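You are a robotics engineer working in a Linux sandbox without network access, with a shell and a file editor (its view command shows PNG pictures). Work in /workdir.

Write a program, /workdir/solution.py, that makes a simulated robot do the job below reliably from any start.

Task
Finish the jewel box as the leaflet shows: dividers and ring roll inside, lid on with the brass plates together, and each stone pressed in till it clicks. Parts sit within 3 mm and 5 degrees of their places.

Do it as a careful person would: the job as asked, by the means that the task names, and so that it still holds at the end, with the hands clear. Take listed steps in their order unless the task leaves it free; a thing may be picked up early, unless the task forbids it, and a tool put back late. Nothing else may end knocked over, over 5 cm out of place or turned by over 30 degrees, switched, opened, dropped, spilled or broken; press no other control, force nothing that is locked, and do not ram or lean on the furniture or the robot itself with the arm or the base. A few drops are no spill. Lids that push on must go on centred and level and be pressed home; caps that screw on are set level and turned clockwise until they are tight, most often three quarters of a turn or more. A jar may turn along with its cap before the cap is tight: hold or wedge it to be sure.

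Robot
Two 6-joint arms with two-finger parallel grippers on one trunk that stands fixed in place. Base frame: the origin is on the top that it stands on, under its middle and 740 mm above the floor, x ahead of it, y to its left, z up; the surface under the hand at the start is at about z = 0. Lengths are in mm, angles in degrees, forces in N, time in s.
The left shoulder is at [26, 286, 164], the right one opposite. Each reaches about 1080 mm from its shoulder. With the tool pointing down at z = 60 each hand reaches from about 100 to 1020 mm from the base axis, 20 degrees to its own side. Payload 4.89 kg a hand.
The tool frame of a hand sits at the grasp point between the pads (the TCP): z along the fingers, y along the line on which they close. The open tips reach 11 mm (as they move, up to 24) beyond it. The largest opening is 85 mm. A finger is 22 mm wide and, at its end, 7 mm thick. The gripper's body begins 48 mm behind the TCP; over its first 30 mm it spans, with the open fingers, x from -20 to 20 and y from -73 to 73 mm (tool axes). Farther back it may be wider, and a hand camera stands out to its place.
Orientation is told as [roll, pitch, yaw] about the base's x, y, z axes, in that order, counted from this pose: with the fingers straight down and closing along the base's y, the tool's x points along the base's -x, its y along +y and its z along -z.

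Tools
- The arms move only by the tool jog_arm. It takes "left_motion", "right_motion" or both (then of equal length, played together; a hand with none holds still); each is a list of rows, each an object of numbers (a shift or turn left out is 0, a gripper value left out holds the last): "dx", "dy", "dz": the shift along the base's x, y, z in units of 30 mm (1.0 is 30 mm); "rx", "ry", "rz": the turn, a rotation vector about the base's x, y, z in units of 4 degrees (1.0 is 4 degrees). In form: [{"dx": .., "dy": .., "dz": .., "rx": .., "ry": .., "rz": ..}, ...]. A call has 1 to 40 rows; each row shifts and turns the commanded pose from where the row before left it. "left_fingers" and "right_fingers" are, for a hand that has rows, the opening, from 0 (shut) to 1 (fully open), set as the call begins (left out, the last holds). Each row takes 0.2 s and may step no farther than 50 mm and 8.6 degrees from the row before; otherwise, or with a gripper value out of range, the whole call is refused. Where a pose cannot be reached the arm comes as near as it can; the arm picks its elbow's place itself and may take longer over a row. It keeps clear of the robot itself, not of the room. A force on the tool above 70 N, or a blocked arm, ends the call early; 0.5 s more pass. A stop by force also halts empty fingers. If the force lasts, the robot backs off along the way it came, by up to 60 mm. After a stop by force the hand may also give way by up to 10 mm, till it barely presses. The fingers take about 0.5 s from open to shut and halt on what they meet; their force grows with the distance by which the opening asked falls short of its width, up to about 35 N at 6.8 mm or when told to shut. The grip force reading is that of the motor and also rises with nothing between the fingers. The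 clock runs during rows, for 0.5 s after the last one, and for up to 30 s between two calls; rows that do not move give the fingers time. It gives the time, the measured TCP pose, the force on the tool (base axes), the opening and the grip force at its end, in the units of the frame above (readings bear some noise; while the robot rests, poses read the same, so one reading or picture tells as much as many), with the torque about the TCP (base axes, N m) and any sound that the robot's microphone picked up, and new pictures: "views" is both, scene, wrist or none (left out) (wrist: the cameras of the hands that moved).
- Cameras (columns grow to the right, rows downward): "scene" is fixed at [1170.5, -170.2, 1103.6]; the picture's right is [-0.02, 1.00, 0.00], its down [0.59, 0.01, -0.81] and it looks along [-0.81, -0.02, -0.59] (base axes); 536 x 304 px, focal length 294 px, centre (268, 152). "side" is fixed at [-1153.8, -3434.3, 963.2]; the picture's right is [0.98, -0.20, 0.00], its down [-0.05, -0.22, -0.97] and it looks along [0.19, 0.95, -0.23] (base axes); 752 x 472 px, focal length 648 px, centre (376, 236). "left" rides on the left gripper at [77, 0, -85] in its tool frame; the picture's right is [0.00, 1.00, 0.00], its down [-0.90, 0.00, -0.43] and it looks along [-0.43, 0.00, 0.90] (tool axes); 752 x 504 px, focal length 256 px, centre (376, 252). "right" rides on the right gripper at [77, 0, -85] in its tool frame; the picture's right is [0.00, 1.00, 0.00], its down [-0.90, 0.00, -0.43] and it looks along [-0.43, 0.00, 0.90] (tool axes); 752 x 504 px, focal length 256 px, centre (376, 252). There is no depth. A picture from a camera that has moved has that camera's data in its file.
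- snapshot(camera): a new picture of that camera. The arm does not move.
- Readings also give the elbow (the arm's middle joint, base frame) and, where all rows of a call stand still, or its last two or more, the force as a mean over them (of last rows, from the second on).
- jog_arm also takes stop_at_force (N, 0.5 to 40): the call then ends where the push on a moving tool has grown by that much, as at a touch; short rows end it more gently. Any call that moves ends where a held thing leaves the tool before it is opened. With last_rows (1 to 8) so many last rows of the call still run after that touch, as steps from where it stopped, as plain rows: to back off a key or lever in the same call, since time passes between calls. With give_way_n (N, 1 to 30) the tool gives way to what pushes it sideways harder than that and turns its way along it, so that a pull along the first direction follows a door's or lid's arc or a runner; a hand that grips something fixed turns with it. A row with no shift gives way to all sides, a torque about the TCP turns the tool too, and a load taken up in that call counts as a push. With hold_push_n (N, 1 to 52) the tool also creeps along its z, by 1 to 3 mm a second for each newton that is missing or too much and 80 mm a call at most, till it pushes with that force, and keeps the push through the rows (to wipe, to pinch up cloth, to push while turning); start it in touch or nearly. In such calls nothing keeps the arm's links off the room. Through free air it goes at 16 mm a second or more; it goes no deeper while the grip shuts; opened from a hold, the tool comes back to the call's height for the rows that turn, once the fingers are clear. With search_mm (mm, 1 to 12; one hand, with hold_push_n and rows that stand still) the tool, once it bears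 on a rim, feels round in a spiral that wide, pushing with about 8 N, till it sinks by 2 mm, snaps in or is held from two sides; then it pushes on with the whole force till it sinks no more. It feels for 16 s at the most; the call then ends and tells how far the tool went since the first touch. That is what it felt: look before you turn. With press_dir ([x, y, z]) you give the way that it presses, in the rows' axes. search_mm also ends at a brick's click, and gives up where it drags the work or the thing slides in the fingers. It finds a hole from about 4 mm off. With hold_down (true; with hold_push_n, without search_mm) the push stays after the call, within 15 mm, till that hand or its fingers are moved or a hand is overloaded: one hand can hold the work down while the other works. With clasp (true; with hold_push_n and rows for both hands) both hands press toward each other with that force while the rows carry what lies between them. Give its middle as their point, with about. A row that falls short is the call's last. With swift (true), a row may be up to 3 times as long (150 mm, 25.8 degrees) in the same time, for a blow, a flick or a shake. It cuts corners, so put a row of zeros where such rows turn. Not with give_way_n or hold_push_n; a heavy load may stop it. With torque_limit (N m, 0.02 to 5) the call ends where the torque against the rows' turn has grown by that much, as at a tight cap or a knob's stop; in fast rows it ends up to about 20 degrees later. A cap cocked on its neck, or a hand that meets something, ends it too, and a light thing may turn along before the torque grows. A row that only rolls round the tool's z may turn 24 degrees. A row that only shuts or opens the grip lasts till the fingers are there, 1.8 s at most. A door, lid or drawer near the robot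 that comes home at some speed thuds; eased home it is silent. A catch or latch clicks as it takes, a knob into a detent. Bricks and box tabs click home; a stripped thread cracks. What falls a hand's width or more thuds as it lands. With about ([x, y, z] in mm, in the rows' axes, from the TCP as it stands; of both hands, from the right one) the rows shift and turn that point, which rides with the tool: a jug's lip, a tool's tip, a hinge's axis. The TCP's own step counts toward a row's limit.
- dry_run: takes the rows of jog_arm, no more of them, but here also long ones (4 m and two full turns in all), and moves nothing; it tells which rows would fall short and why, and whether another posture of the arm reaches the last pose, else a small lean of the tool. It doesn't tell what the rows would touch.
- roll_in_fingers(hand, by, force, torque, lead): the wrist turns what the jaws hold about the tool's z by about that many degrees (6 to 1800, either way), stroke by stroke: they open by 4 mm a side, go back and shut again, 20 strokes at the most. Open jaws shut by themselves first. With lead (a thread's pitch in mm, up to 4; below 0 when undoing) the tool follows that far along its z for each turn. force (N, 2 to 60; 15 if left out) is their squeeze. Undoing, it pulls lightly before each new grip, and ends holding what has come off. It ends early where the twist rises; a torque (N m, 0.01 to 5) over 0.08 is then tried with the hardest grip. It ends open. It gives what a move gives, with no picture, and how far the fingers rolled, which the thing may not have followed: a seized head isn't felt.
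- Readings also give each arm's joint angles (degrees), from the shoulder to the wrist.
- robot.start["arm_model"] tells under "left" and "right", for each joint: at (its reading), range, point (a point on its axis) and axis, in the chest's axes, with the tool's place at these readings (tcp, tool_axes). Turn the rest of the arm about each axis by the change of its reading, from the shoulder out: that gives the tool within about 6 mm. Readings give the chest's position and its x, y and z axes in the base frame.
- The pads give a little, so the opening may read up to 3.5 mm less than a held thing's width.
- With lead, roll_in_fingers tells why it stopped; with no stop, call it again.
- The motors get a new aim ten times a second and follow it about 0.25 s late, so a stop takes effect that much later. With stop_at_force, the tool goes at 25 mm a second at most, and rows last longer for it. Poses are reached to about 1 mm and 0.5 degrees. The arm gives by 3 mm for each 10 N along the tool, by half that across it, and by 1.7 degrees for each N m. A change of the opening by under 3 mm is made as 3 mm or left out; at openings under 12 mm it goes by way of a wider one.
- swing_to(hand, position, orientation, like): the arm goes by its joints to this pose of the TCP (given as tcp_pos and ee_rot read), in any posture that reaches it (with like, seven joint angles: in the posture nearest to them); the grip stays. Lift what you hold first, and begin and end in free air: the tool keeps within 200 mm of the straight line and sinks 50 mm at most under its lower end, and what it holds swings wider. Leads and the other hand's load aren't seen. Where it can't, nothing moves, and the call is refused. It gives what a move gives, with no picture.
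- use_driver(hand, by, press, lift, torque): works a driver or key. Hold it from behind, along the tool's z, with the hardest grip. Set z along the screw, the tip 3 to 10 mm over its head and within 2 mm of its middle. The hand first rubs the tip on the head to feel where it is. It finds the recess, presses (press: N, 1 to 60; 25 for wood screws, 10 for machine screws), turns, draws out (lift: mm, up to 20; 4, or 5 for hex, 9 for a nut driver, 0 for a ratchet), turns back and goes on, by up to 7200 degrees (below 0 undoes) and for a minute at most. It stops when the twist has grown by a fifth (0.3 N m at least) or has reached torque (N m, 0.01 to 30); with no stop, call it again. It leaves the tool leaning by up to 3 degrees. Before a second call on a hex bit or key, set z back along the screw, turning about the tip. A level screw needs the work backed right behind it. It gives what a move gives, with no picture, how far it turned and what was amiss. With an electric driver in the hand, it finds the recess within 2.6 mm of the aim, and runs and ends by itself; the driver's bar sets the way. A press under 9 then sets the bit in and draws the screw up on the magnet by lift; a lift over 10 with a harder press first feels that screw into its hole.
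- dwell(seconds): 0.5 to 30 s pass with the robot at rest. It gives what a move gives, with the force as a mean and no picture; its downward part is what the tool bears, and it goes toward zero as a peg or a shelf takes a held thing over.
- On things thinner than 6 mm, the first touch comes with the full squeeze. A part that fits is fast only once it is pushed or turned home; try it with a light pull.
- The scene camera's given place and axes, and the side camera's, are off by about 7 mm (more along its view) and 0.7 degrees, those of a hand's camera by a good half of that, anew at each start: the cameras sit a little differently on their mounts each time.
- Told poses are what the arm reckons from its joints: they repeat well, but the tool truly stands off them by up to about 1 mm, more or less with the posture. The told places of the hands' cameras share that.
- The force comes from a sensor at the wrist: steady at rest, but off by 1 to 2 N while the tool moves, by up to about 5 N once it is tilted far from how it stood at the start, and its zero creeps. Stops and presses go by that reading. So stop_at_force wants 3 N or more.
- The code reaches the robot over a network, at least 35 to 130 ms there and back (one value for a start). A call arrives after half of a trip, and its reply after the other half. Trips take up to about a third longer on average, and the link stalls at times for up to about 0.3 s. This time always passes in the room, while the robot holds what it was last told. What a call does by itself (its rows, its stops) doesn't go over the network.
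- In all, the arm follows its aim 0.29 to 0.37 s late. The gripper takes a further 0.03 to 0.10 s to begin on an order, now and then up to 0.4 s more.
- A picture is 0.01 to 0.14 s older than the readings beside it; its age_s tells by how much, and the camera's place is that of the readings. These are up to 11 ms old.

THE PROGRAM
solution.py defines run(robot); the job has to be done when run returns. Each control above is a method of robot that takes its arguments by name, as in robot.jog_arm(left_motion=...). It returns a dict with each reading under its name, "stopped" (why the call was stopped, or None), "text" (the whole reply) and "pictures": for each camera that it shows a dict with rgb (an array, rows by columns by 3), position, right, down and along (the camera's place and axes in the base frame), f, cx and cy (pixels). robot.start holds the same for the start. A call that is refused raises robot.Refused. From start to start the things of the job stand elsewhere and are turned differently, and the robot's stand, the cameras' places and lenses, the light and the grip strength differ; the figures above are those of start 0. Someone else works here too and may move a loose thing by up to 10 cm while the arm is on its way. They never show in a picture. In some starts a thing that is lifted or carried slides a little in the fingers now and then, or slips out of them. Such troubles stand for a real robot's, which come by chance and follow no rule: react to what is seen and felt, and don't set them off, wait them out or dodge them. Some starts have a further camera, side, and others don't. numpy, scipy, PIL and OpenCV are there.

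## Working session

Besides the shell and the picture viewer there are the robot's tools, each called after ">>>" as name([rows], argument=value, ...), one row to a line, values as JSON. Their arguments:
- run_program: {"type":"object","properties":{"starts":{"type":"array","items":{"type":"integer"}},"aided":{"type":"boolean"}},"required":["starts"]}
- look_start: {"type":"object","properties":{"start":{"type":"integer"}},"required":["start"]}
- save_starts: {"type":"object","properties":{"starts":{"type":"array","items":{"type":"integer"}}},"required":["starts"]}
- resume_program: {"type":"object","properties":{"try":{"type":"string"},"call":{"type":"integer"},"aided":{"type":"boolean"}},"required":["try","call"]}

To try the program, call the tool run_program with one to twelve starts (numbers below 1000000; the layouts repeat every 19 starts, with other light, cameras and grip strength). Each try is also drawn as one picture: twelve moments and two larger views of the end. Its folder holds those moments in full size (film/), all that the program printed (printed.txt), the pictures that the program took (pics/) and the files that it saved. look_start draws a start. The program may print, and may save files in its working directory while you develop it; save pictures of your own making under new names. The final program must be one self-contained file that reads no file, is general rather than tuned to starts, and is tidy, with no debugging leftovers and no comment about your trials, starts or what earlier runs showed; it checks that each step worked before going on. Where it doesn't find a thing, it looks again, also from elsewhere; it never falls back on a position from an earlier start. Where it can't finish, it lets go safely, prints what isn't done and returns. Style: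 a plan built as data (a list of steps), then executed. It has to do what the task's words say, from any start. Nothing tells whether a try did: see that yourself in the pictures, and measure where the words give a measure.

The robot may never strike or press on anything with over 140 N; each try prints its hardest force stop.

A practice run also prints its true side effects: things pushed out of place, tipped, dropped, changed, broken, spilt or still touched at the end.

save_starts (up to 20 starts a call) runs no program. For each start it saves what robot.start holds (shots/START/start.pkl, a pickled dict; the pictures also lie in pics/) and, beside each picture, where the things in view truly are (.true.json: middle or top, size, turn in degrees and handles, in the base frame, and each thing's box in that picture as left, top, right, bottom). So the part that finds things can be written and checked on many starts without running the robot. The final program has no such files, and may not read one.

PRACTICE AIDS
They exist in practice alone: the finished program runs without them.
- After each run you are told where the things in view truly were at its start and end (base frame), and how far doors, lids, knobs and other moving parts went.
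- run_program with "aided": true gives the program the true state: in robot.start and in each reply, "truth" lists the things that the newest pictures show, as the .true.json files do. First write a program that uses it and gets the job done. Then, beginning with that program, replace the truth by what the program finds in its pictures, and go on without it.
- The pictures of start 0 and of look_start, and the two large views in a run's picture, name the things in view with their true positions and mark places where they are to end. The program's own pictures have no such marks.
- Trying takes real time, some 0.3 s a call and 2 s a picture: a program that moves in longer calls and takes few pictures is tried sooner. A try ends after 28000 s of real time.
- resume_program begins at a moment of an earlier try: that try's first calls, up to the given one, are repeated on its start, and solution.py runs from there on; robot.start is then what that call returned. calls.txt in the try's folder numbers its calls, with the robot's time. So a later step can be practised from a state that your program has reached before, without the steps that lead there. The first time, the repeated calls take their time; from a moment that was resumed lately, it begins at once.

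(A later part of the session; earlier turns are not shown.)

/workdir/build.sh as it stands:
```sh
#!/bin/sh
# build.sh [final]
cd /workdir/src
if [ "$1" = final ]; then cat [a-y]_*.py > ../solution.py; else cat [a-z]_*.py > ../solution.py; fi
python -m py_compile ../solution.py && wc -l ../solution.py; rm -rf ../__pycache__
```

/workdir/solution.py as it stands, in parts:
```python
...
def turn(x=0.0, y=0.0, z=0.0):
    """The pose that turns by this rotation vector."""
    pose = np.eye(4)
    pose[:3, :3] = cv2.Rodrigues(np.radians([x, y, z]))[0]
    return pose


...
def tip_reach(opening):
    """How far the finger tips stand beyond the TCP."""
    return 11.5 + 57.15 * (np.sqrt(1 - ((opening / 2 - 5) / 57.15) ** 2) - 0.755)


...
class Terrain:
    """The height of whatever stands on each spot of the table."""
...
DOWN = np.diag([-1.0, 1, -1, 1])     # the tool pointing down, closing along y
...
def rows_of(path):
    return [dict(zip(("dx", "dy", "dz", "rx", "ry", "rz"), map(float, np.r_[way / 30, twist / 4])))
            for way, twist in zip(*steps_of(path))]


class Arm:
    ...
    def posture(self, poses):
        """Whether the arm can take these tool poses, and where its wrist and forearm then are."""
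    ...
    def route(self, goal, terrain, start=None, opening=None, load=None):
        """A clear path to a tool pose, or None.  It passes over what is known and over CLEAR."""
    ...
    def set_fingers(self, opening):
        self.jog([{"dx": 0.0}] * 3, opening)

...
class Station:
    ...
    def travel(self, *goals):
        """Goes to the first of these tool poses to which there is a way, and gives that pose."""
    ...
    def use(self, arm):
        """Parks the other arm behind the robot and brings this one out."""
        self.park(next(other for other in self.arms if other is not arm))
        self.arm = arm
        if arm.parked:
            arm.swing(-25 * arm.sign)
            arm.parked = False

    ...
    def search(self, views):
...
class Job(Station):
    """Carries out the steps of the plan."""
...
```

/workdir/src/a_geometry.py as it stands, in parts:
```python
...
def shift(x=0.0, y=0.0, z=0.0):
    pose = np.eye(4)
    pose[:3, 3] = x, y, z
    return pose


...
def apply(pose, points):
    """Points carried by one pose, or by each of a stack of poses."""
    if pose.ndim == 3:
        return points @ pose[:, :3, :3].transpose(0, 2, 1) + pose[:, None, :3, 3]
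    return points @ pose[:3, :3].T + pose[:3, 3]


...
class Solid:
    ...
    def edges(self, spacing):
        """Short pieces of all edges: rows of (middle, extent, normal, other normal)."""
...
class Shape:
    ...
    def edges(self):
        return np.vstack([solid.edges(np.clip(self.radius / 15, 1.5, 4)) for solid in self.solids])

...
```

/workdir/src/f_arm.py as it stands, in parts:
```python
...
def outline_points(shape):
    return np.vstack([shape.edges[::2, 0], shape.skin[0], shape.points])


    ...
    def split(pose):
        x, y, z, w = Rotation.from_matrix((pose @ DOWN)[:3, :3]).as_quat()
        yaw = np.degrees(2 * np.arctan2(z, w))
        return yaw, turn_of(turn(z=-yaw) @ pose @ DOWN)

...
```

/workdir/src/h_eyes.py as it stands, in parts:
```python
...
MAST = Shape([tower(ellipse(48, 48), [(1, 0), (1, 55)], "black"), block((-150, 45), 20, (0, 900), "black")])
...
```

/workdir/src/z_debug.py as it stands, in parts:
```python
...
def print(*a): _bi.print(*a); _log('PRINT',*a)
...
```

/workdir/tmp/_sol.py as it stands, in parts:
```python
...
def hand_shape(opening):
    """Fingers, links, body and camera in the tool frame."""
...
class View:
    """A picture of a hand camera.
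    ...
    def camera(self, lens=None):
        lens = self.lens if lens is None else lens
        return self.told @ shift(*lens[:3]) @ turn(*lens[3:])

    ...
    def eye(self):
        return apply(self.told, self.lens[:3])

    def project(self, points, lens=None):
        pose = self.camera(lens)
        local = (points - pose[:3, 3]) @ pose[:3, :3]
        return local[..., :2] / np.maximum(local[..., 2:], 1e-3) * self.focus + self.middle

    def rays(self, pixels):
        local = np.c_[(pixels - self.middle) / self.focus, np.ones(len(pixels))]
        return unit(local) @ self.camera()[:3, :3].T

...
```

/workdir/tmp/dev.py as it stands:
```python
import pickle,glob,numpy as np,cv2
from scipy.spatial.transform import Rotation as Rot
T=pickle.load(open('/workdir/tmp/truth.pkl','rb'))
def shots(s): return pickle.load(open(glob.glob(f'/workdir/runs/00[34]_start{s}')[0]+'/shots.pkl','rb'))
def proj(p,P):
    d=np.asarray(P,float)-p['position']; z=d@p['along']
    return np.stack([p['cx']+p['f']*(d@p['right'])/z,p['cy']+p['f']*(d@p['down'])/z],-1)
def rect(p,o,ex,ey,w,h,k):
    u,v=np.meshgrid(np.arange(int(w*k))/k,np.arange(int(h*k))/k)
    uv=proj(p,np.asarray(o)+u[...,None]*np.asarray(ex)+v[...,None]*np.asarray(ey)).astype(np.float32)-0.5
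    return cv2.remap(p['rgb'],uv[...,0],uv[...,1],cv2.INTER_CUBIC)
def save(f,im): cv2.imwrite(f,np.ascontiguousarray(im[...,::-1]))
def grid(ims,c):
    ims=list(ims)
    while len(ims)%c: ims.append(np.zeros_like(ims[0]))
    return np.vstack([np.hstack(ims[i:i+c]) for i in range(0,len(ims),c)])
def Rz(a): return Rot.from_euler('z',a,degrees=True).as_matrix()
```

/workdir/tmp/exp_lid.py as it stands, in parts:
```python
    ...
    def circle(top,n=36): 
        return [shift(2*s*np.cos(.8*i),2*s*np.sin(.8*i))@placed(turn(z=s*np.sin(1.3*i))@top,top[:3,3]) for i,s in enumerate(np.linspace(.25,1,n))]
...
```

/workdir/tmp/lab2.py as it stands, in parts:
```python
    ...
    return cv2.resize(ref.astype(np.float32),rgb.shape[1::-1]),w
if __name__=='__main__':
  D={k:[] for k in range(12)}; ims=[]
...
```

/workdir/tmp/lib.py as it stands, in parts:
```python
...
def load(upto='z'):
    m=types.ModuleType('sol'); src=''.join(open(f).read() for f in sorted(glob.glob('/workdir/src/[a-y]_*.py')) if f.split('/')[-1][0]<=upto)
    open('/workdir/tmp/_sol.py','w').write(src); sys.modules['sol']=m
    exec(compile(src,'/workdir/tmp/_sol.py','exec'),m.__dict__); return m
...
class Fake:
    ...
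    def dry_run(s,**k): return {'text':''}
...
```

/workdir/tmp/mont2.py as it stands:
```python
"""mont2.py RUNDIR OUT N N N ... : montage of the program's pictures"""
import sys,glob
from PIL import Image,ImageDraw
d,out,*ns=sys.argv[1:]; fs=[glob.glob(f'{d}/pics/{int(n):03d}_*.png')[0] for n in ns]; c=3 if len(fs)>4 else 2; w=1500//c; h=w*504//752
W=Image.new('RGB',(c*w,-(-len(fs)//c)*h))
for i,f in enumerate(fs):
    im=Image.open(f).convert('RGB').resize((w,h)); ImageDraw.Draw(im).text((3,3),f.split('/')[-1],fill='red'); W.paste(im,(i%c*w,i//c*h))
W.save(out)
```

View /workdir/tmp/v410.png

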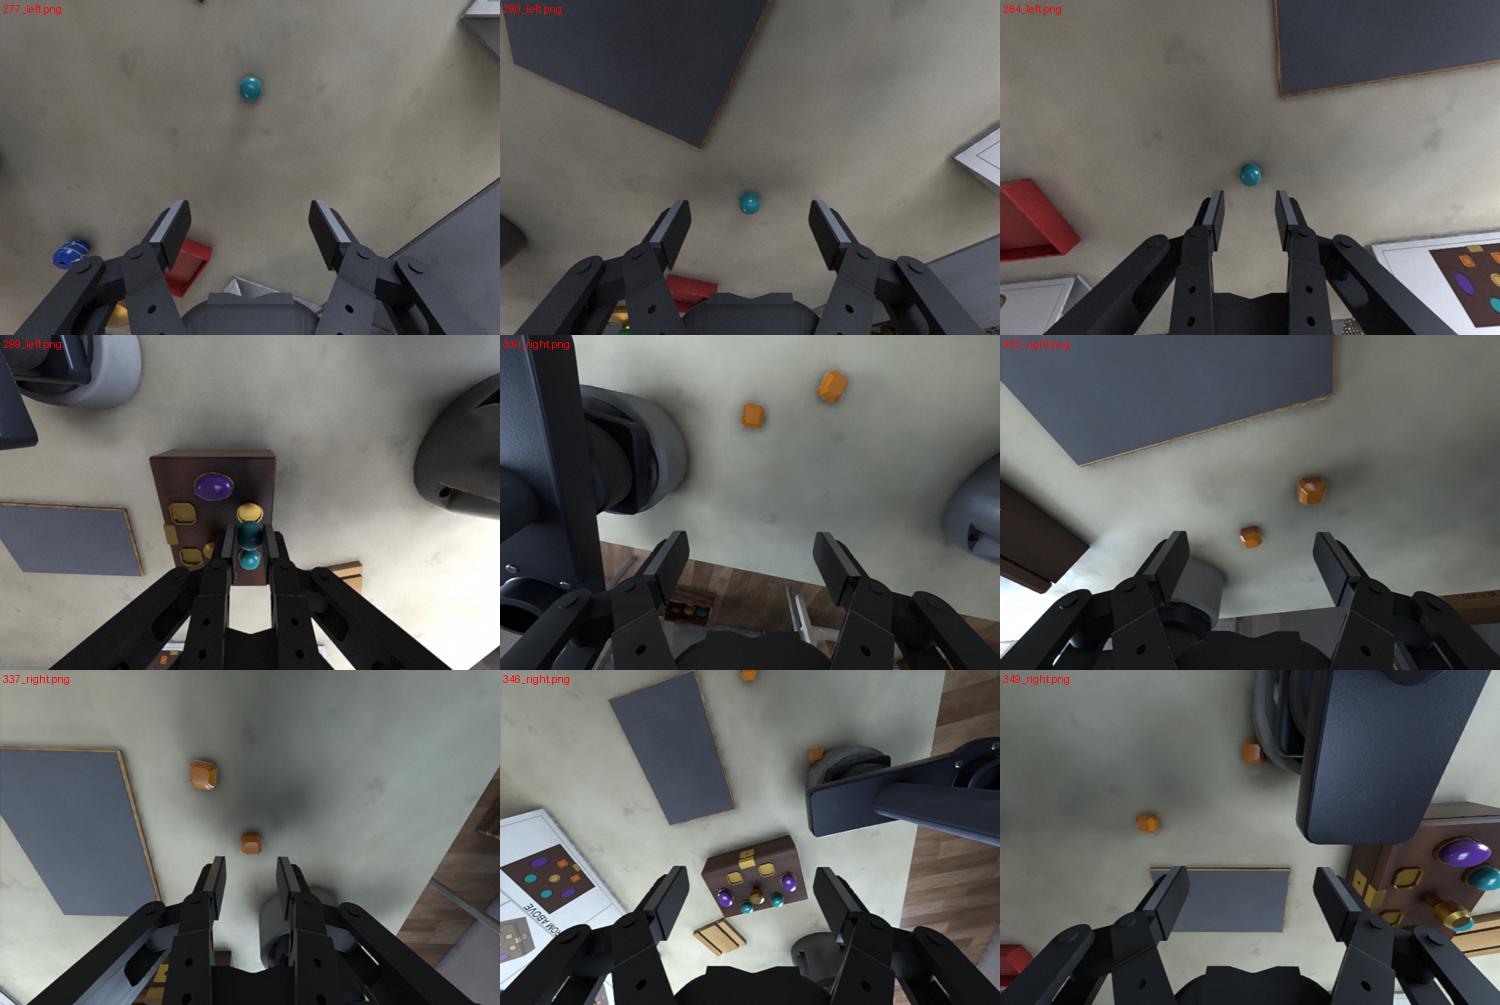

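```bash
cd /workdir; cp solution.py tmp/sol_040.py; cp -r src tmp/src_bak_e35; cat tmp/lib.py; cat tmp/resume.py; grep -h "drag" runs/0[23]*_start*/log.txt | head; grep -l " drag " runs/0[23]*_start*/log.txt
```

```text
import sys,glob,pickle,types,time
import numpy as np, cv2
from dev import T,shots,save,grid
def load(upto='z'):
    m=types.ModuleType('sol'); src=''.join(open(f).read() for f in sorted(glob.glob('/workdir/src/[a-y]_*.py')) if f.split('/')[-1][0]<=upto)
    open('/workdir/tmp/_sol.py','w').write(src); sys.modules['sol']=m
    exec(compile(src,'/workdir/tmp/_sol.py','exec'),m.__dict__); return m
KIND={'jewel box':'box','jewel box lid':'lid','divider rack':'rack','stone board':'board','oval stone':'oval','round stone':'round','square stone':'square','leaflet':'leaflet','ring roll':'ring roll','short divider':'short divider','long divider':'long divider'}
PAL=np.array([(200,200,200),(120,120,200),(255,255,255),(40,40,40),(150,90,40),(255,0,90),(255,255,0),(255,200,150),(190,60,255),(0,255,255),(255,130,0),(255,0,0),(0,0,255),(120,200,255)],np.float32)
def classmap(v): 
    s=v.shares/255; return (s@PAL+(1-s.sum(2))[...,None]*[0,160,0]).clip(0,255).astype(np.uint8)
KIND.update({'scrap tray':'tray','cracked bead':'bead'})
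def err(S,kind,pose,truth):
    """(xy error, z error, yaw error, tilt, true tilt) against the nearest true thing of that kind"""
    sh=S.SHAPES[kind]; c=S.apply(pose,sh.centre if kind!='leaflet' else np.array([0,0,132.]))
    ts=[t for t in truth if KIND.get(t['name'])==kind]
    if not ts: return None
    t=min(ts,key=lambda t:np.linalg.norm(c-t['centre'])); d=c-t['centre']
    y=min((S.wrapped(S.yaw_of(pose)+sp-t['yaw']) for sp in sh.spins),key=abs) if kind not in('round','bead') else 0
    return np.hypot(*d[:2]),d[2],y,S.tilt_of(pose),t['tilt']
def overlay(S,v,bodies,others=(),k=1,crop=None):
    im=cv2.resize(v.rgb,None,fx=k,fy=k,interpolation=cv2.INTER_CUBIC)
    for i,(sh,p) in enumerate(bodies):
        e=S.expected_edges(v,sh,p,list(bodies[:i])+list(bodies[i+1:])+list(others))
        for u in e.pixels: cv2.circle(im,tuple(np.rint((u+.5)*k-.5).astype(int).tolist()),0 if k<3 else 1,(0,255,0),-1)
    if crop:
        u=np.clip(v.project(S.apply(bodies[0][1],bodies[0][0].centre)),crop,v.size-crop).astype(int)
        im=im[(u[1]-crop)*k:(u[1]+crop)*k,(u[0]-crop)*k:(u[0]+crop)*k]
    return im
class Rec:
    """pictures of a dev run: r.view(no) with that time's lens, r.truth[no], r.state[no]"""
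    def __init__(s,S,run):
        d=glob.glob(f'/workdir/runs/{run}*')[0] if isinstance(run,str) else glob.glob(f'/workdir/runs/{run[0]:03d}_start{run[1]}')[0]
        s.S=S; s.start,s.rec=pickle.load(open(d+'/rec.pkl','rb')); s.pics={r['no']:r for n,kw,r in s.rec if isinstance(r,dict) and 'no' in r}
        s.truth={k:r.get('truth',[]) for k,r in s.pics.items()}; s.state={k:r['state'] for k,r in s.pics.items()}
    def view(s,no,lens=None):
        r=s.pics[no]; (side,p),=r['pictures'].items(); p=dict(p,rgb=cv2.imdecode(p['rgb'],1))
        return s.S.View(p,r['state']['lens'][side][:6].copy() if lens is None else lens,r['state']['opening'])
    def scene(s,no):
        st=s.state[no]; th=[s.S.Thing(k) for k,_,_ in st['things']]
        for t,(k,p,b) in zip(th,st['things']): t.own_pose=p; t.base=None if b is None else th[b]
        return s.S.Scene(th)
    def true(s,no,kind):
        S=s.S; out=[]
        for t in s.truth[no]:
            if KIND.get(t['name'])==kind:
                out.append(S.shift(*t['centre'])@S.turn(z=t['yaw'])@S.shift(*-S.SHAPES[kind].centre))
        return out
class Fake:
    class Refused(Exception): pass
    def __init__(s,start): s.start=start
    def dry_run(s,**k): return {'text':''}
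def job_at(S,r,no):
    """a Job in the state of picture no (offline, dry_run always agrees)"""
    j=S.Job(Fake(r.start)); st=r.state[no]; j.scene=r.scene(no)
    for t in j.scene.things:
        if t.kind=='lid' and t.base is None and any(o.base is t for o in j.scene.things): t.level=S.LID_FOOT
    for n,kw,rep in r.rec:
        if rep is r.pics[no]: break
        if isinstance(rep,dict) and 'left_tcp_pos' in rep:
            for a in j.arms: a.read(rep)
    for a in j.arms: a.lens[:]=st['lens'][a.side]; a.calibrated=bool(a.lens.any())
    j.arm=next(a for a in j.arms if a.side==st['side'])
    if st['load'] is not None: j.arm.load=j.scene.things[st['load']]; j.arm.hold=st['hold']
    return j
def insp(S,o):
    """views, scene and part of a recorded inspection"""
    vs=[]
    for pics,st in o['pics']:
        (side,p),=pics.items(); vs.append(S.View(dict(p,rgb=cv2.imdecode(p['rgb'],1)),st['lens'][side].copy(),st['opening']))
    th=[S.Thing(k) for k,_,_ in st['things']]
    for t,(k,p,b) in zip(th,st['things']): t.own_pose=p; t.base=None if b is None else th[b]
    part=min([t for t in th if t.kind==o['kind'] and t.pose is not None],key=lambda t:np.linalg.norm(t.centre-o['c']))
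    return vs,S.Scene(th),part
"""resume.py RUN START PIC STEP UPTO : builds solution.py to go on from that picture; prints the call number"""
from lib import *
import os,re
run,start,no,step,upto=map(int,sys.argv[1:]); r=Rec(None,(run,start)); st=r.state[no]
R=dict(arm_model={s:{'point':[list(map(float,r.start['arm_model'][s]['point'][0]))]} for s in('left','right')},things=[(k,None if p is None else p.tolist(),b) for k,p,b in st['things']],lens={k:v.tolist() for k,v in st['lens'].items()},side=st['side'],step=step,upto=upto)
os.system('/workdir/build.sh'); s=open('/workdir/solution.py').read().replace('_RESUME=None','_RESUME='+repr(R)); s=s; open('/workdir/solution.py','w').write(s)
n=0
for name,kw,rep in r.rec:
    n+=isinstance(rep,dict)
    if rep is r.pics[no]: print('call',n,'t',r.rec[[i for i,x in enumerate(r.rec) if x[2] is rep][0]][2].get('t'))
[12 p2 t1025] drag square
[106 p21 t163] drag short divider
[103 p21 t156] drag long divider
runs/025_start0/log.txt
runs/028_start318/log.txt
runs/029_start323/log.txt
```

```bash
cd /workdir; python tmp/mont2.py runs/041_start410 tmp/v410b.png 355 358 369 372 378 381; for n in 355 358 369 372 378 381; do python -c "
import json,glob;j=json.load(open(glob.glob('runs/041_start410/pics/${n}_*.json')[0]));print($n,j.get('position'),j.get('along'))"; done
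```

```text
355 [32.6, -178.9, 124.5] [-0.0011, 0.5833, -0.8123]
358 [189.4, -91.4, 153.0] [-0.5725, 0.1533, -0.8055]
369 [172.8, -86.7, 105.3] [-0.6721, 0.1802, -0.7183]
372 [178.9, 100.6, 197.9] [-0.4128, -0.4173, -0.8096]
378 [170.4, -85.6, 104.8] [-0.6694, 0.1848, -0.7196]
381 [179.5, 100.8, 197.2] [-0.4193, -0.4211, -0.8042]
```

View /workdir/tmp/v410b.png

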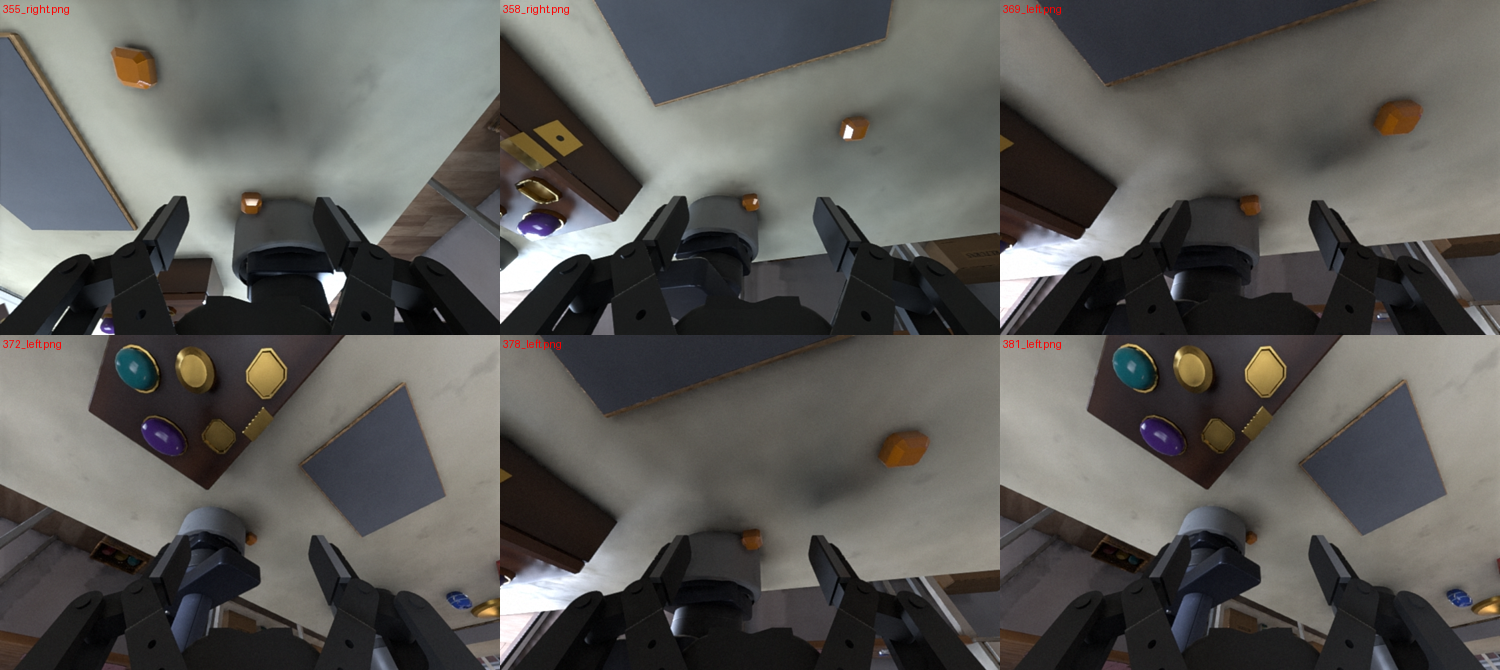

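```bash
cd /workdir/tmp; cat runs 2>/dev/null; cat ../runs/041_start410/pics/349_right.json | head -c 600; cat > t_mast.py <<'EOF'
from lib import *
import json
from PIL import Image
S=load()
def view(n,d='/workdir/runs/041_start410'):
    f=glob.glob(f'{d}/pics/{n:03d}_*.png')[0]; j=json.load(open(f[:-3]+'json')); j['rgb']=np.array(Image.open(f).convert('RGB'))
    return S.View(j,np.zeros(6),85)
if __name__=='__main__':
    ims=[]
    for n in (330,346,349,372):
        v=view(n); im=v.rgb.copy()
        for so in S.MAST.solids:
            for p in so.edges(4)[:,0]:
                if p[2]<400:
                    loc=S.apply(np.linalg.inv(v.camera()),p)
                    if loc[2]>5: cv2.circle(im,tuple(np.rint(v.project(p)).astype(int).tolist()),1,(0,255,0),-1)
        ims.append(im)
    Image.fromarray(np.vstack([np.hstack(ims[:2]),np.hstack(ims[2:])])).save('mast.png')
EOF
OMP_NUM_THREADS=1 python t_mast.py
```

```text
{"position": [31.5, -50.6, 183.6], "right": [0.0062, 1.0, 0.0016], "down": [0.902, -0.0063, 0.4317], "along": [0.4317, -0.0012, -0.9021], "f": 256.5, "cx": 376.0, "cy": 252.0, "age_s": 0.122}
```

View /workdir/tmp/mast.png

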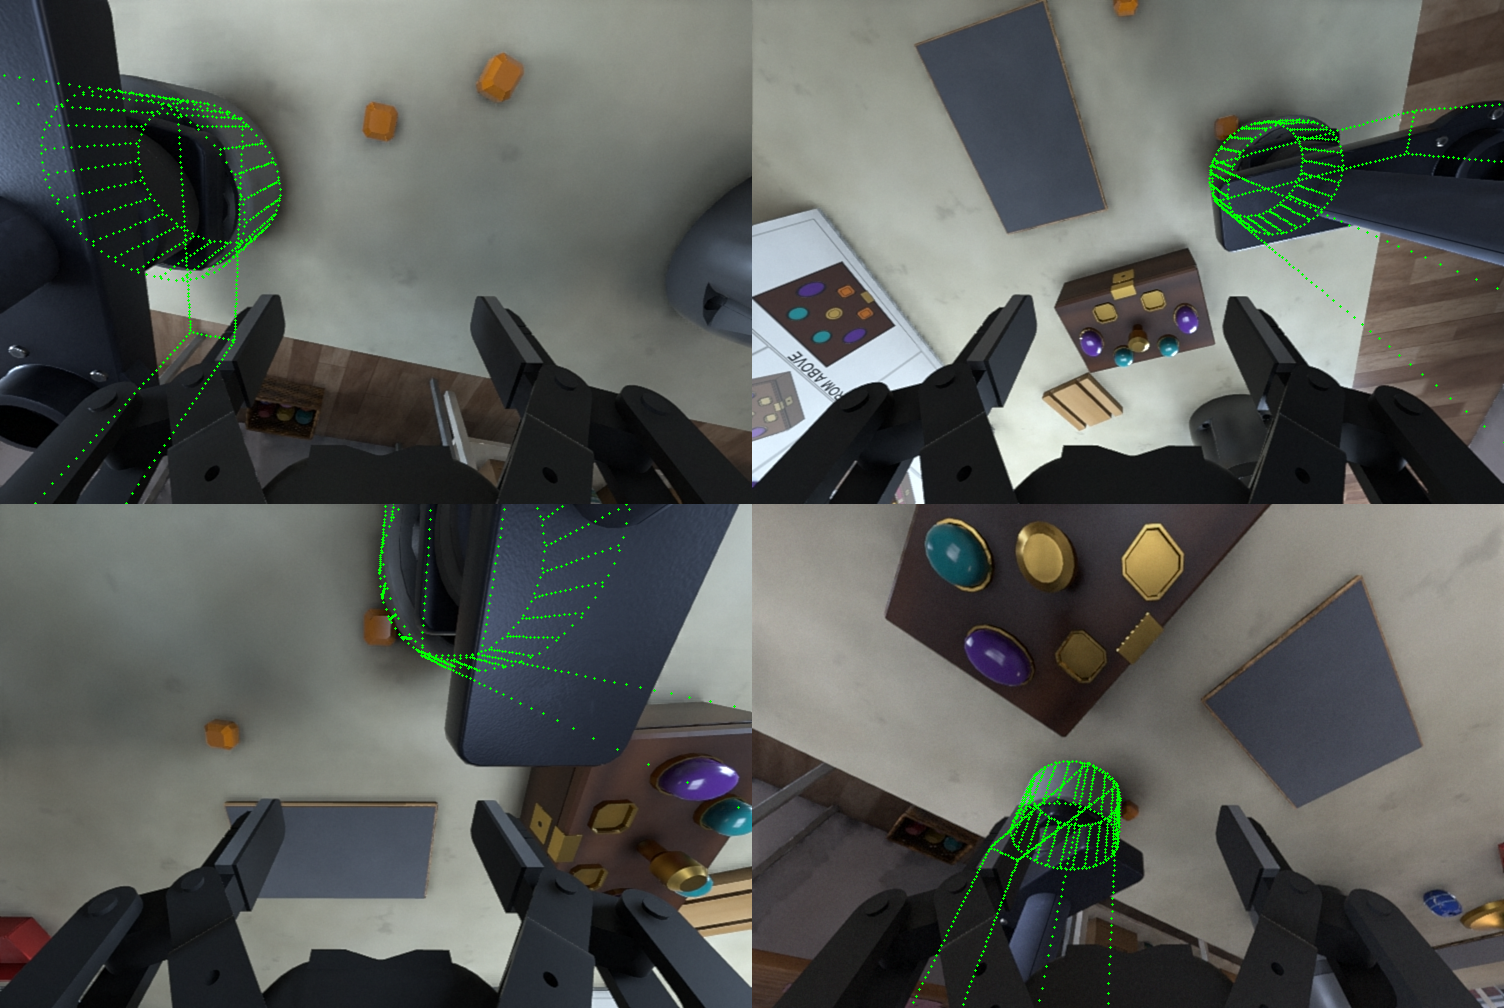

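```bash
cd /workdir/tmp; cat > t_mast2.py <<'EOF'
from t_mast import *
def tri(obs):
    A=np.zeros((3,3)); b=np.zeros(3); R=[]
    for n,px in obs:
        v=view(n); d=v.rays(np.array([px],float))[0]; P=np.eye(3)-np.outer(d,d); A+=P; b+=P@v.eye; R.append((P,v.eye))
    x=np.linalg.solve(A,b); return x.round(1),[round(float(np.linalg.norm(P@(x-e))),1) for P,e in R]
print(tri([(349,(463,262)),(346,(463,180))]))
print(tri([(349,(628,259)),(346,(469,251))]))
ims=[]
for n,c in ((346,(520,200)),(349,(520,160)),(372,(320,390)),(381,(320,390))):
    v=view(n); im=np.pad(v.rgb,((100,100),(100,100),(0,0)))[c[1]+100-120:c[1]+100+120,c[0]+100-180:c[0]+100+180]
    ims.append(cv2.resize((255*(im/255.)**.6).astype(np.uint8),None,fx=2,fy=2,interpolation=cv2.INTER_CUBIC))
Image.fromarray(np.vstack([np.hstack(ims[:2]),np.hstack(ims[2:])])).save('mast.png')
EOF
OMP_NUM_THREADS=1 python t_mast2.py
```

```text
(array([ 71.1, -26.4, 109.2]), [4.1, 4.1])
(array([ 71. ,  26. , 109.6]), [4.2, 4.2])
```

View /workdir/tmp/mast.png

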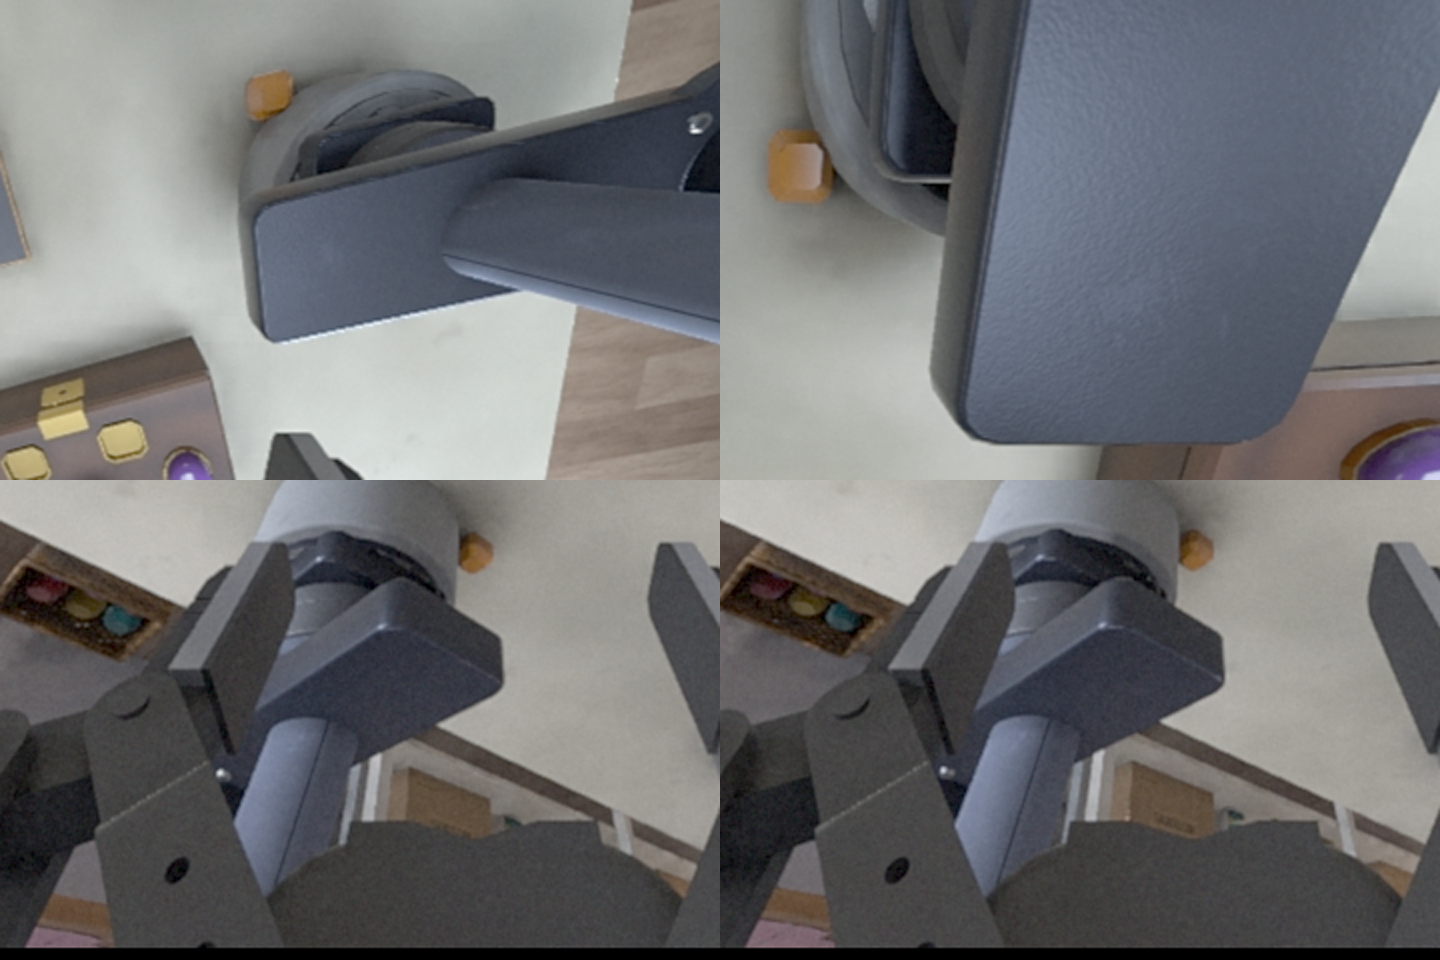

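```bash
cd /workdir/tmp; cat > t_plate.py <<'EOF'
from lib import *
from scipy.spatial.transform import Rotation as R
S=load(); lo,hi=np.array([-100,-26,91.]),np.array([71,26,109.])
out=[]
for f in sorted(glob.glob('/workdir/runs/0[123]*_start*/rec.pkl')):
    try: st,rec=pickle.load(open(f,'rb'))
    except Exception as e: continue
    best=(99,)
    for i,(n,kw,r) in enumerate(rec):
        if n!='jog_arm' or not isinstance(r,dict): continue
        h='left' if 'left_motion' in kw else 'right'; p=np.array(r[h+'_tcp_pos'])
        if np.hypot(*p[:2])>220: continue
        P=S.shift(*p); P[:3,:3]=R.from_euler('xyz',r[h+'_ee_rot'],True).as_matrix(); P=P@S.DOWN
        loc=S.outline_points(S.hand_shape(int(round(np.clip(r[h+'_width'],0,85))))); q=S.apply(P,loc)
        e=np.maximum(lo-q,q-hi); d=np.where((e<0).all(1),e.max(1),np.linalg.norm(np.maximum(e,0),axis=1)); k=d.argmin()
        if d[k]<best[0]: best=(round(d[k],1),i,p.tolist(),r[h+'_ee_rot'],loc[k].round().tolist(),r[h+'_wrist_force'],r['stopped'] and r['stopped'][:40])
    if best[0]<20: print(f.split('/')[3],best)
EOF
OMP_NUM_THREADS=1 python t_plate.py; grep -h "dry" ../runs/0[123]*/log.txt | sed 's/.*dry//' | sed 's/[0-9.]\+/N/g' | cut -c1-150 | sort | uniq -c | sort -rn | head
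```

```text
011_start0 (np.float64(6.7), 192, [147.6, -44.7, 56.2], [-0.1, -10.6, 75.1], [-8.0, 72.0, -39.0], [-0.5, 0.7, 0.1], None)
012_start0 (np.float64(14.8), 126, [158.6, 31.1, 56.6], [-0.1, -10.6, -90.1], [-14.0, -73.0, -49.0], [0.0, 0.0, -0.2], None)
013_start0 (np.float64(-3.7), 329, [138.0, -42.2, 56.5], [0.0, -10.4, 60.1], [7.0, 73.0, -46.0], [-0.7, 0.0, 0.7], None)
013_start4 (np.float64(-2.1), 270, [141.8, 8.2, 55.9], [0.0, -10.5, 90.0], [-0.0, 73.0, -51.0], [-0.9, 1.7, 0.1], None)
015_start13 (np.float64(-4.1), 336, [138.7, -5.5, 56.3], [0.0, -10.5, 104.9], [-14.0, 72.0, -39.0], [0.2, -0.1, 0.6], None)
015_start4 (np.float64(13.4), 402, [140.5, -31.0, 98.6], [0.2, 0.0, -89.7], [11.0, -56.0, -13.0], [0.9, 0.4, 0.0], None)
015_start8 (np.float64(17.3), 239, [111.6, 62.4, 30.0], [0.4, 0.1, -98.4], [-28.0, -24.0, -70.0], [0.5, 0.4, 0.2], None)
015_start9 (np.float64(12.7), 293, [126.2, 39.6, 30.1], [-0.1, -0.1, -29.5], [14.0, -62.0, -60.0], [-0.7, -0.7, 0.0], None)
016_start10 (np.float64(11.2), 214, [117.8, 65.2, 79.7], [0.1, 0.0, -69.2], [-14.0, -48.0, -31.0], [0.3, 0.0, 0.6], None)
016_start11 (np.float64(-0.3), 173, [118.3, -8.7, 55.9], [-0.2, -10.3, -135.0], [-16.0, -58.0, -37.0], [0.9, 0.1, -0.5], None)
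016_start3 (np.float64(-3.3), 148, [133.7, -49.4, 57.4], [-0.4, -10.5, -104.9], [7.0, -73.0, -46.0], [0.1, 0.3, 0.5], None)
017_start0 (np.float64(-5.9), 130, [131.1, 20.4, 57.1], [-0.1, -10.5, -44.9], [14.0, -73.0, -49.0], [-0.6, 0.7, -0.5], None)
017_start13 (np.float64(6.5), 313, [124.9, 14.5, 54.5], [-0.1, -10.6, -120.3], [-18.0, -50.0, -35.0], [-0.3, -0.4, 0.2], None)
017_start16 (np.float64(7.7), 178, [86.9, -88.4, 30.0], [0.1, 0.4, -5.2], [15.0, 57.0, -63.0], [-0.2, 1.1, 0.6], None)
018_start11 (np.float64(9.8), 147, [100.4, -33.3, 28.0], [0.1, -15.0, -169.5], [-35.0, -9.0, -62.0], [1.5, -0.2, 0.4], None)
019_start14 (np.float64(14.7), 564, [139.7, -82.4, 54.9], [-0.2, -10.4, -104.9], [14.0, -73.0, -60.0], [-1.0, -0.7, 0.7], None)
020_start102 (np.float64(19.5), 204, [140.3, -35.6, 80.0], [0.0, 0.1, -84.3], [14.0, -51.0, -39.0], [0.7, -0.8, 0.7], None)
020_start103 (np.float64(16.6), 290, [111.7, 61.9, 29.4], [-0.1, -0.2, -101.5], [-58.0, -22.0, -94.0], [1.4, 0.2, 0.7], None)
020_start104 (np.float64(-5.7), 314, [136.5, 1.7, 53.9], [0.2, -10.8, 104.9], [-14.0, 73.0, -41.0], [0.0, 0.1, 0.7], None)
020_start105 (np.float64(12.6), 244, [117.8, 64.8, 83.8], [0.0, -0.2, -68.3], [-14.0, -48.0, -31.0], [0.3, -0.2, -0.4], None)
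020_start109 (np.float64(19.7), 265, [148.5, -25.2, 55.1], [0.2, -10.5, 30.0], [14.0, 73.0, -60.0], [0.6, -0.6, 0.7], None)
021_start0 (np.float64(-5.9), 410, [131.1, 20.2, 57.4], [0.1, -10.6, -44.9], [14.0, -73.0, -49.0], [-0.1, 1.1, -0.3], None)
021_start3 (np.float64(-3.7), 306, [133.7, -48.3, 57.4], [0.1, -10.9, -104.8], [7.0, -73.0, -46.0], [-0.2, 0.3, 0.7], None)
024_start16 (np.float64(6.5), 369, [86.9, -89.5, 29.2], [-0.2, -0.1, -4.0], [14.0, 62.0, -60.0], [-0.2, 1.9, 0.6], None)
026_start303 (np.float64(16.0), 253, [129.7, -83.0, 55.2], [0.1, -10.6, 15.0], [14.0, 73.0, -60.0], [-0.1, -0.3, 1.2], None)
026_start304 (np.float64(-6.1), 138, [130.6, 20.9, 56.9], [0.0, -10.3, -45.1], [14.0, -73.0, -49.0], [0.2, 0.0, 0.4], None)
026_start307 (np.float64(4.7), 193, [113.0, -50.2, 57.6], [0.0, -10.9, -75.1], [20.0, -34.0, -52.0], [0.1, -0.5, 0.0], None)
026_start308 (np.float64(10.4), 229, [122.6, 78.5, 55.6], [0.1, -10.6, -60.0], [-14.0, -72.0, -39.0], [-0.3, -0.6, 0.2], None)
027_start312 (np.float64(15.5), 280, [112.2, 62.2, 30.0], [0.0, -0.2, -107.1], [-58.0, -22.0, -94.0], [0.1, 0.3, 0.5], None)
027_start313 (np.float64(12.6), 296, [125.5, 38.4, 29.9], [0.3, -0.2, -28.7], [14.0, -61.0, -60.0], [0.2, 0.6, 0.2], None)
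027_start320 (np.float64(6.3), 172, [86.3, -90.4, 30.9], [0.3, -0.3, -4.7], [14.0, 62.0, -60.0], [-0.2, -0.1, 1.2], None)
028_start314 (np.float64(14.0), 367, [121.9, 63.7, 79.9], [-0.1, -0.1, -66.7], [-14.0, -48.0, -31.0], [0.0, 0.4, -0.4], None)
028_start315 (np.float64(6.1), 354, [101.1, -35.8, 29.3], [-0.3, -15.1, 99.9], [-26.0, 26.0, -62.0], [-0.5, -0.6, -0.5], None)
029_start316 (np.float64(18.5), 398, [176.6, 59.6, 55.5], [-0.1, -10.6, 29.7], [100.0, 16.0, -92.0], [-1.3, -0.3, -0.3], None)
029_start317 (np.float64(11.9), 303, [107.8, 78.1, 99.2], [0.3, -0.2, -15.0], [11.0, -56.0, -7.0], [0.0, -0.7, -0.7], None)
029_start322 (np.float64(0.2), 417, [139.1, -9.4, 55.2], [-0.2, -10.7, 45.0], [14.0, 73.0, -58.0], [-0.2, -0.5, 1.4], None)
029_start323 (np.float64(-7.0), 317, [130.5, 19.1, 56.4], [0.1, -10.8, -45.3], [14.0, -73.0, -49.0], [-0.7, 0.4, 0.0], None)
039_start318 (np.float64(15.8), 372, [156.0, 21.6, 55.4], [0.2, -10.6, -45.0], [14.0, -73.0, -60.0], [0.8, 0.1, 0.2], None)
039_start326 (np.float64(-5.7), 415, [133.9, 30.6, 55.3], [0.3, -10.4, -74.9], [-14.0, -73.0, -41.0], [0.2, -0.3, 0.4], None)
039_start327 (np.float64(-7.0), 545, [104.6, 55.5, 56.1], [-0.1, -10.7, -15.1], [14.0, -73.0, -49.0], [0.5, -0.6, -0.1], None)
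    710  right hand would fall short: row N (row N: the arm would meet the robot's body; short by N mm and N degrees; another posture of the arm reaches the l
    198  right hand would fall short: row N, N, N, N, N, N, N, N, N, N, N, N, N, N, N, N, N, N, N, N, N, N, N, N, N, N, N, N, N, N, N (row N: the arm would
    126  right hand would fall short: row N, N (row N: the arm would meet the robot's body; short by N mm and N degrees; another posture of the arm reaches th
    120  left hand would fall short: row N (row N: the arm would meet the robot's body; short by N mm and N degrees; another posture of the arm reaches the la
     99  right hand would fall short: row N, N, N, N, N, N, N, N, N, N, N, N, N, N, N, N, N, N, N, N, N, N, N, N, N, N, N, N, N, N, N, N, N, N, N (row 
     99  right hand would fall short: row N, N, N, N, N, N, N, N, N, N, N, N, N, N, N, N, N, N, N, N, N, N, N, N, N, N, N, N, N, N, N, N, N, N (row N: the
     52  left hand would fall short: row N, N, N, N, N, N, N, N, N, N (row N: the arm would meet the robot's body; short by N mm and N degrees; another postur
     46  left hand would fall short: row N (row N: the arm would meet the robot's body; short by N mm and N degrees; no clear posture reaches the last pose fr
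     32  left hand would fall short: row N (row N: the arm would meet the other arm; short by N mm and N degrees; no clear posture reaches the last pose from 
     30  left hand would fall short: row N, N, N, N, N, N, N, N, N (row N: the arm would meet the robot's body; short by N mm and N degrees; another posture o
```

```bash
cd /workdir; ./build.sh final; cat >> solution.py <<'EOF'


def run(robot):
    import re
    job=Job(robot); log=open('probe.txt','w')
    for arm in job.arms:
        job.use(arm); arm.set_fingers(0)
        job.travel(shift(250,0,300)@DOWN)
        for ang,lean,yaw,z in product((0,-30,-57,-90,57),(0,20,40),(0,90,180),(14,100)):
            if z==100 and lean: continue
            d=turn(z=ang); ld=turn(z=ang*.4)
            tool=lambda r: shift(*apply(d,np.array([r,0,z])))@ld@turn(y=lean)@turn(z=yaw-180)@DOWN@shift(z=-tip_reach(0))
            rs=list(range(130,40,-5)); first=tool(130)
            way=arm.route(first,Terrain([]))
            if way is None: print(arm.side,ang,lean,yaw,z,'noway',file=log); continue
            way=way[np.unique(np.linspace(0,len(way)-1,20).round().astype(int))]; n=len(way)-1
            t=robot.dry_run(**{arm.side+'_motion':rows_of(np.array([*way,*map(tool,rs[1:])]))})['text']
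            m=re.search(r'fall short: row (\d+)',t); k=int(m.group(1))-n if m else 99
            fine=[r for r in rs if arm.posture(tool(r)[None]).fine[0]]
            print(arm.side,ang,lean,yaw,z,'limit',rs[min(k-1,len(rs)-1)] if k>0 else 'early','model',min(fine,default=None),(re.search(r'\(row \d+: ([^;]*)',t) or [0,''])[1],file=log,flush=True)
EOF
```

```text
2073 ../solution.py
```

>>> run_program(starts=[11], aided=true)

```text
start 11: the program ran to its end; ended at 46 s after 124 calls; force stops 0; side effects: none; picture: runs/042_start11/film.png
truly, at the start (base frame, mm): jewel box middle [161.0, 128.0, 21.0], turned 3.0 degrees; short divider middle [267.0, 293.0, 17.0], turned -72.0 degrees; long divider middle [317.0, 309.0, 17.0], turned -72.0 degrees; ring roll middle [384.0, 123.0, 12.0], turned -41.0 degrees; jewel box lid middle [377.0, -51.0, 23.0], turned -112.0 degrees; oval stone middle [101.0, -33.0, 8.0], turned -170.0 degrees; round stone middle [348.0, -215.0, 8.0], turned 76.0 degrees; round stone middle [426.0, 240.0, 8.0], turned -50.0 degrees; square stone middle [101.0, -164.0, 7.0], turned 171.0 degrees; leaflet middle [567.0, 130.0, 133.0], turned -90.0 degrees; divider rack middle [292.0, 301.0, 6.0], turned -72.0 degrees
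truly, at the end (base frame, mm): jewel box middle [161.0, 128.0, 21.0], turned 3.0 degrees; short divider middle [267.0, 293.0, 17.0], turned -72.0 degrees; long divider middle [317.0, 309.0, 17.0], turned -72.0 degrees; ring roll middle [384.0, 123.0, 12.0], turned -41.0 degrees; jewel box lid middle [377.0, -51.0, 23.0], turned -112.0 degrees; oval stone middle [101.0, -33.0, 8.0], turned -170.0 degrees; oval stone middle [98.0, -236.0, 8.0], turned 53.0 degrees; round stone middle [348.0, -215.0, 8.0], turned 76.0 degrees; round stone middle [426.0, 240.0, 8.0], turned -50.0 degrees; square stone middle [101.0, -164.0, 7.0], turned 171.0 degrees; square stone middle [62.0, -104.0, 7.0], turned 5.0 degrees; stone board middle [223.0, -90.0, 3.0], turned -90.0 degrees; leaflet middle [567.0, 130.0, 133.0], turned -90.0 degrees; divider rack middle [292.0, 301.0, 6.0], turned -72.0 degrees
```

```bash
cd /workdir; ./build.sh final; sed -e "s/the arm would meet the robot's body/BODY/" runs/042_start11/probe.txt | cut -c1-70 | awk '{k=$1" "$2" lean"$3" z"$5; a[k]=a[k]" | "$4":"$7"/"$9" "$10$14; if(!(k in s)){s[k]=1;o[n++]=k}} END{for(i=0;i<n;i++)print o[i],a[o[i]]}'
```

```text
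2073 ../solution.py
left 0 lean0 z14  | 0:70/45 BODY | 90:90/45 BODY | 180:105/45 BODY
left 0 lean0 z100  | 0:45/45  | 90:60/45 BODY | 180:85/45 BODY
left 0 lean20 z14  | 0:60/45 BODY | 90:60/45 BODY | 180:60/45 BODY
left 0 lean40 z14  | 0:55/45 BODY | 90:55/45 BODY | 180:55/45 BODY
left -30 lean0 z14  | 0:70/45 BODY | 90:90/45 BODY | 180:100/45 BODY
left -30 lean0 z100  | 0:50/45 BODY | 90:60/45 BODY | 180:90/45 BODY
left -30 lean20 z14  | 0:60/45 BODY | 90:65/45 BODY | 180:60/45 BODY
left -30 lean40 z14  | 0:60/45 BODY | 90:60/45 BODY | 180:60/45 BODY
left -57 lean0 z14  | 0:65/45 BODY | 90:75/45 BODY | 180:65/45 BODY
left -57 lean0 z100  | 0:55/45 BODY | 90:65/45 BODY | 180:80/45 BODY
left -57 lean20 z14  | 0:60/45 BODY | 90:65/45 BODY | 180:60/45 BODY
left -57 lean40 z14  | 0:60/45 BODY | 90:60/45 BODY | 180:60/45 BODY
left -90 lean0 z14  | 0:early/45 BODY | 90:early/45 BODY | 180:early/45 BODY
left -90 lean0 z100  | 0:early/45 BODY | 90:early/45 BODY | 180:early/45 BODY
left -90 lean20 z14  | 0:65/45 BODY | 90:65/45 BODY | 180:65/45 BODY
left -90 lean40 z14  | 0:60/45 BODY | 90:60/45 BODY | 180:60/45 BODY
left 57 lean0 z14  | 0:65/45 BODY | 90:80/45 BODY | 180:65/45 BODY
left 57 lean0 z100  | 0:60/45 BODY | 90:65/45 BODY | 180:80/45 BODY
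left 57 lean20 z14  | 0:60/45 BODY | 90:65/45 BODY | 180:60/45 BODY
left 57 lean40 z14  | 0:60/45 BODY | 90:60/45 BODY | 180:60/45 BODY
right 0 lean0 z14  | 0:65/45 BODY | 90:85/45 BODY | 180:105/45 BODY
right 0 lean0 z100  | 0:45/45  | 90:60/45 BODY | 180:85/45 BODY
right 0 lean20 z14  | 0:60/45 BODY | 90:60/45 BODY | 180:60/45 BODY
right 0 lean40 z14  | 0:55/45 BODY | 90:55/45 BODY | 180:55/45 BODY
right -30 lean0 z14  | 0:70/45 BODY | 90:90/70 BODY | 180:100/45 BODY
right -30 lean0 z100  | 0:50/45 BODY | 90:60/70 BODY | 180:90/45 BODY
right -30 lean20 z14  | 0:60/45 BODY | 90:60/45 BODY | 180:60/45 BODY
right -30 lean40 z14  | 0:55/45 BODY | 90:55/45 BODY | 180:55/45 BODY
right -57 lean0 z14  | 0:65/45 BODY | 90:/  | 180:65/45 BODY
right -57 lean0 z100  | 0:55/45 BODY | 90:/  | 180:80/45 BODY
right -57 lean20 z14  | 0:60/45 BODY | 90:65/45 BODY | 180:60/45 BODY
right -57 lean40 z14  | 0:55/45 BODY | 90:60/45 BODY | 180:55/45 BODY
right -90 lean0 z14  | 0:75/45 BODY | 90:65/45 BODY | 180:75/45 BODY
right -90 lean0 z100  | 0:65/45 BODY | 90:60/45 BODY | 180:60/45 BODY
right -90 lean20 z14  | 0:/  | 90:/  | 180:/ 
right -90 lean40 z14  | 0:/  | 90:/  | 180:/ 
right 57 lean0 z14  | 0:65/45 BODY | 90:80/45 BODY | 180:70/45 BODY
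right 57 lean0 z100  | 0:55/45 BODY | 90:65/45 BODY | 180:80/45 BODY
right 57 lean20 z14  | 0:60/45 BODY | 90:65/45 BODY | 180:60/45 BODY
right 57 lean40 z14  | 0:60/45 BODY | 90:60/45 BODY | 180:60/45 BODY
```

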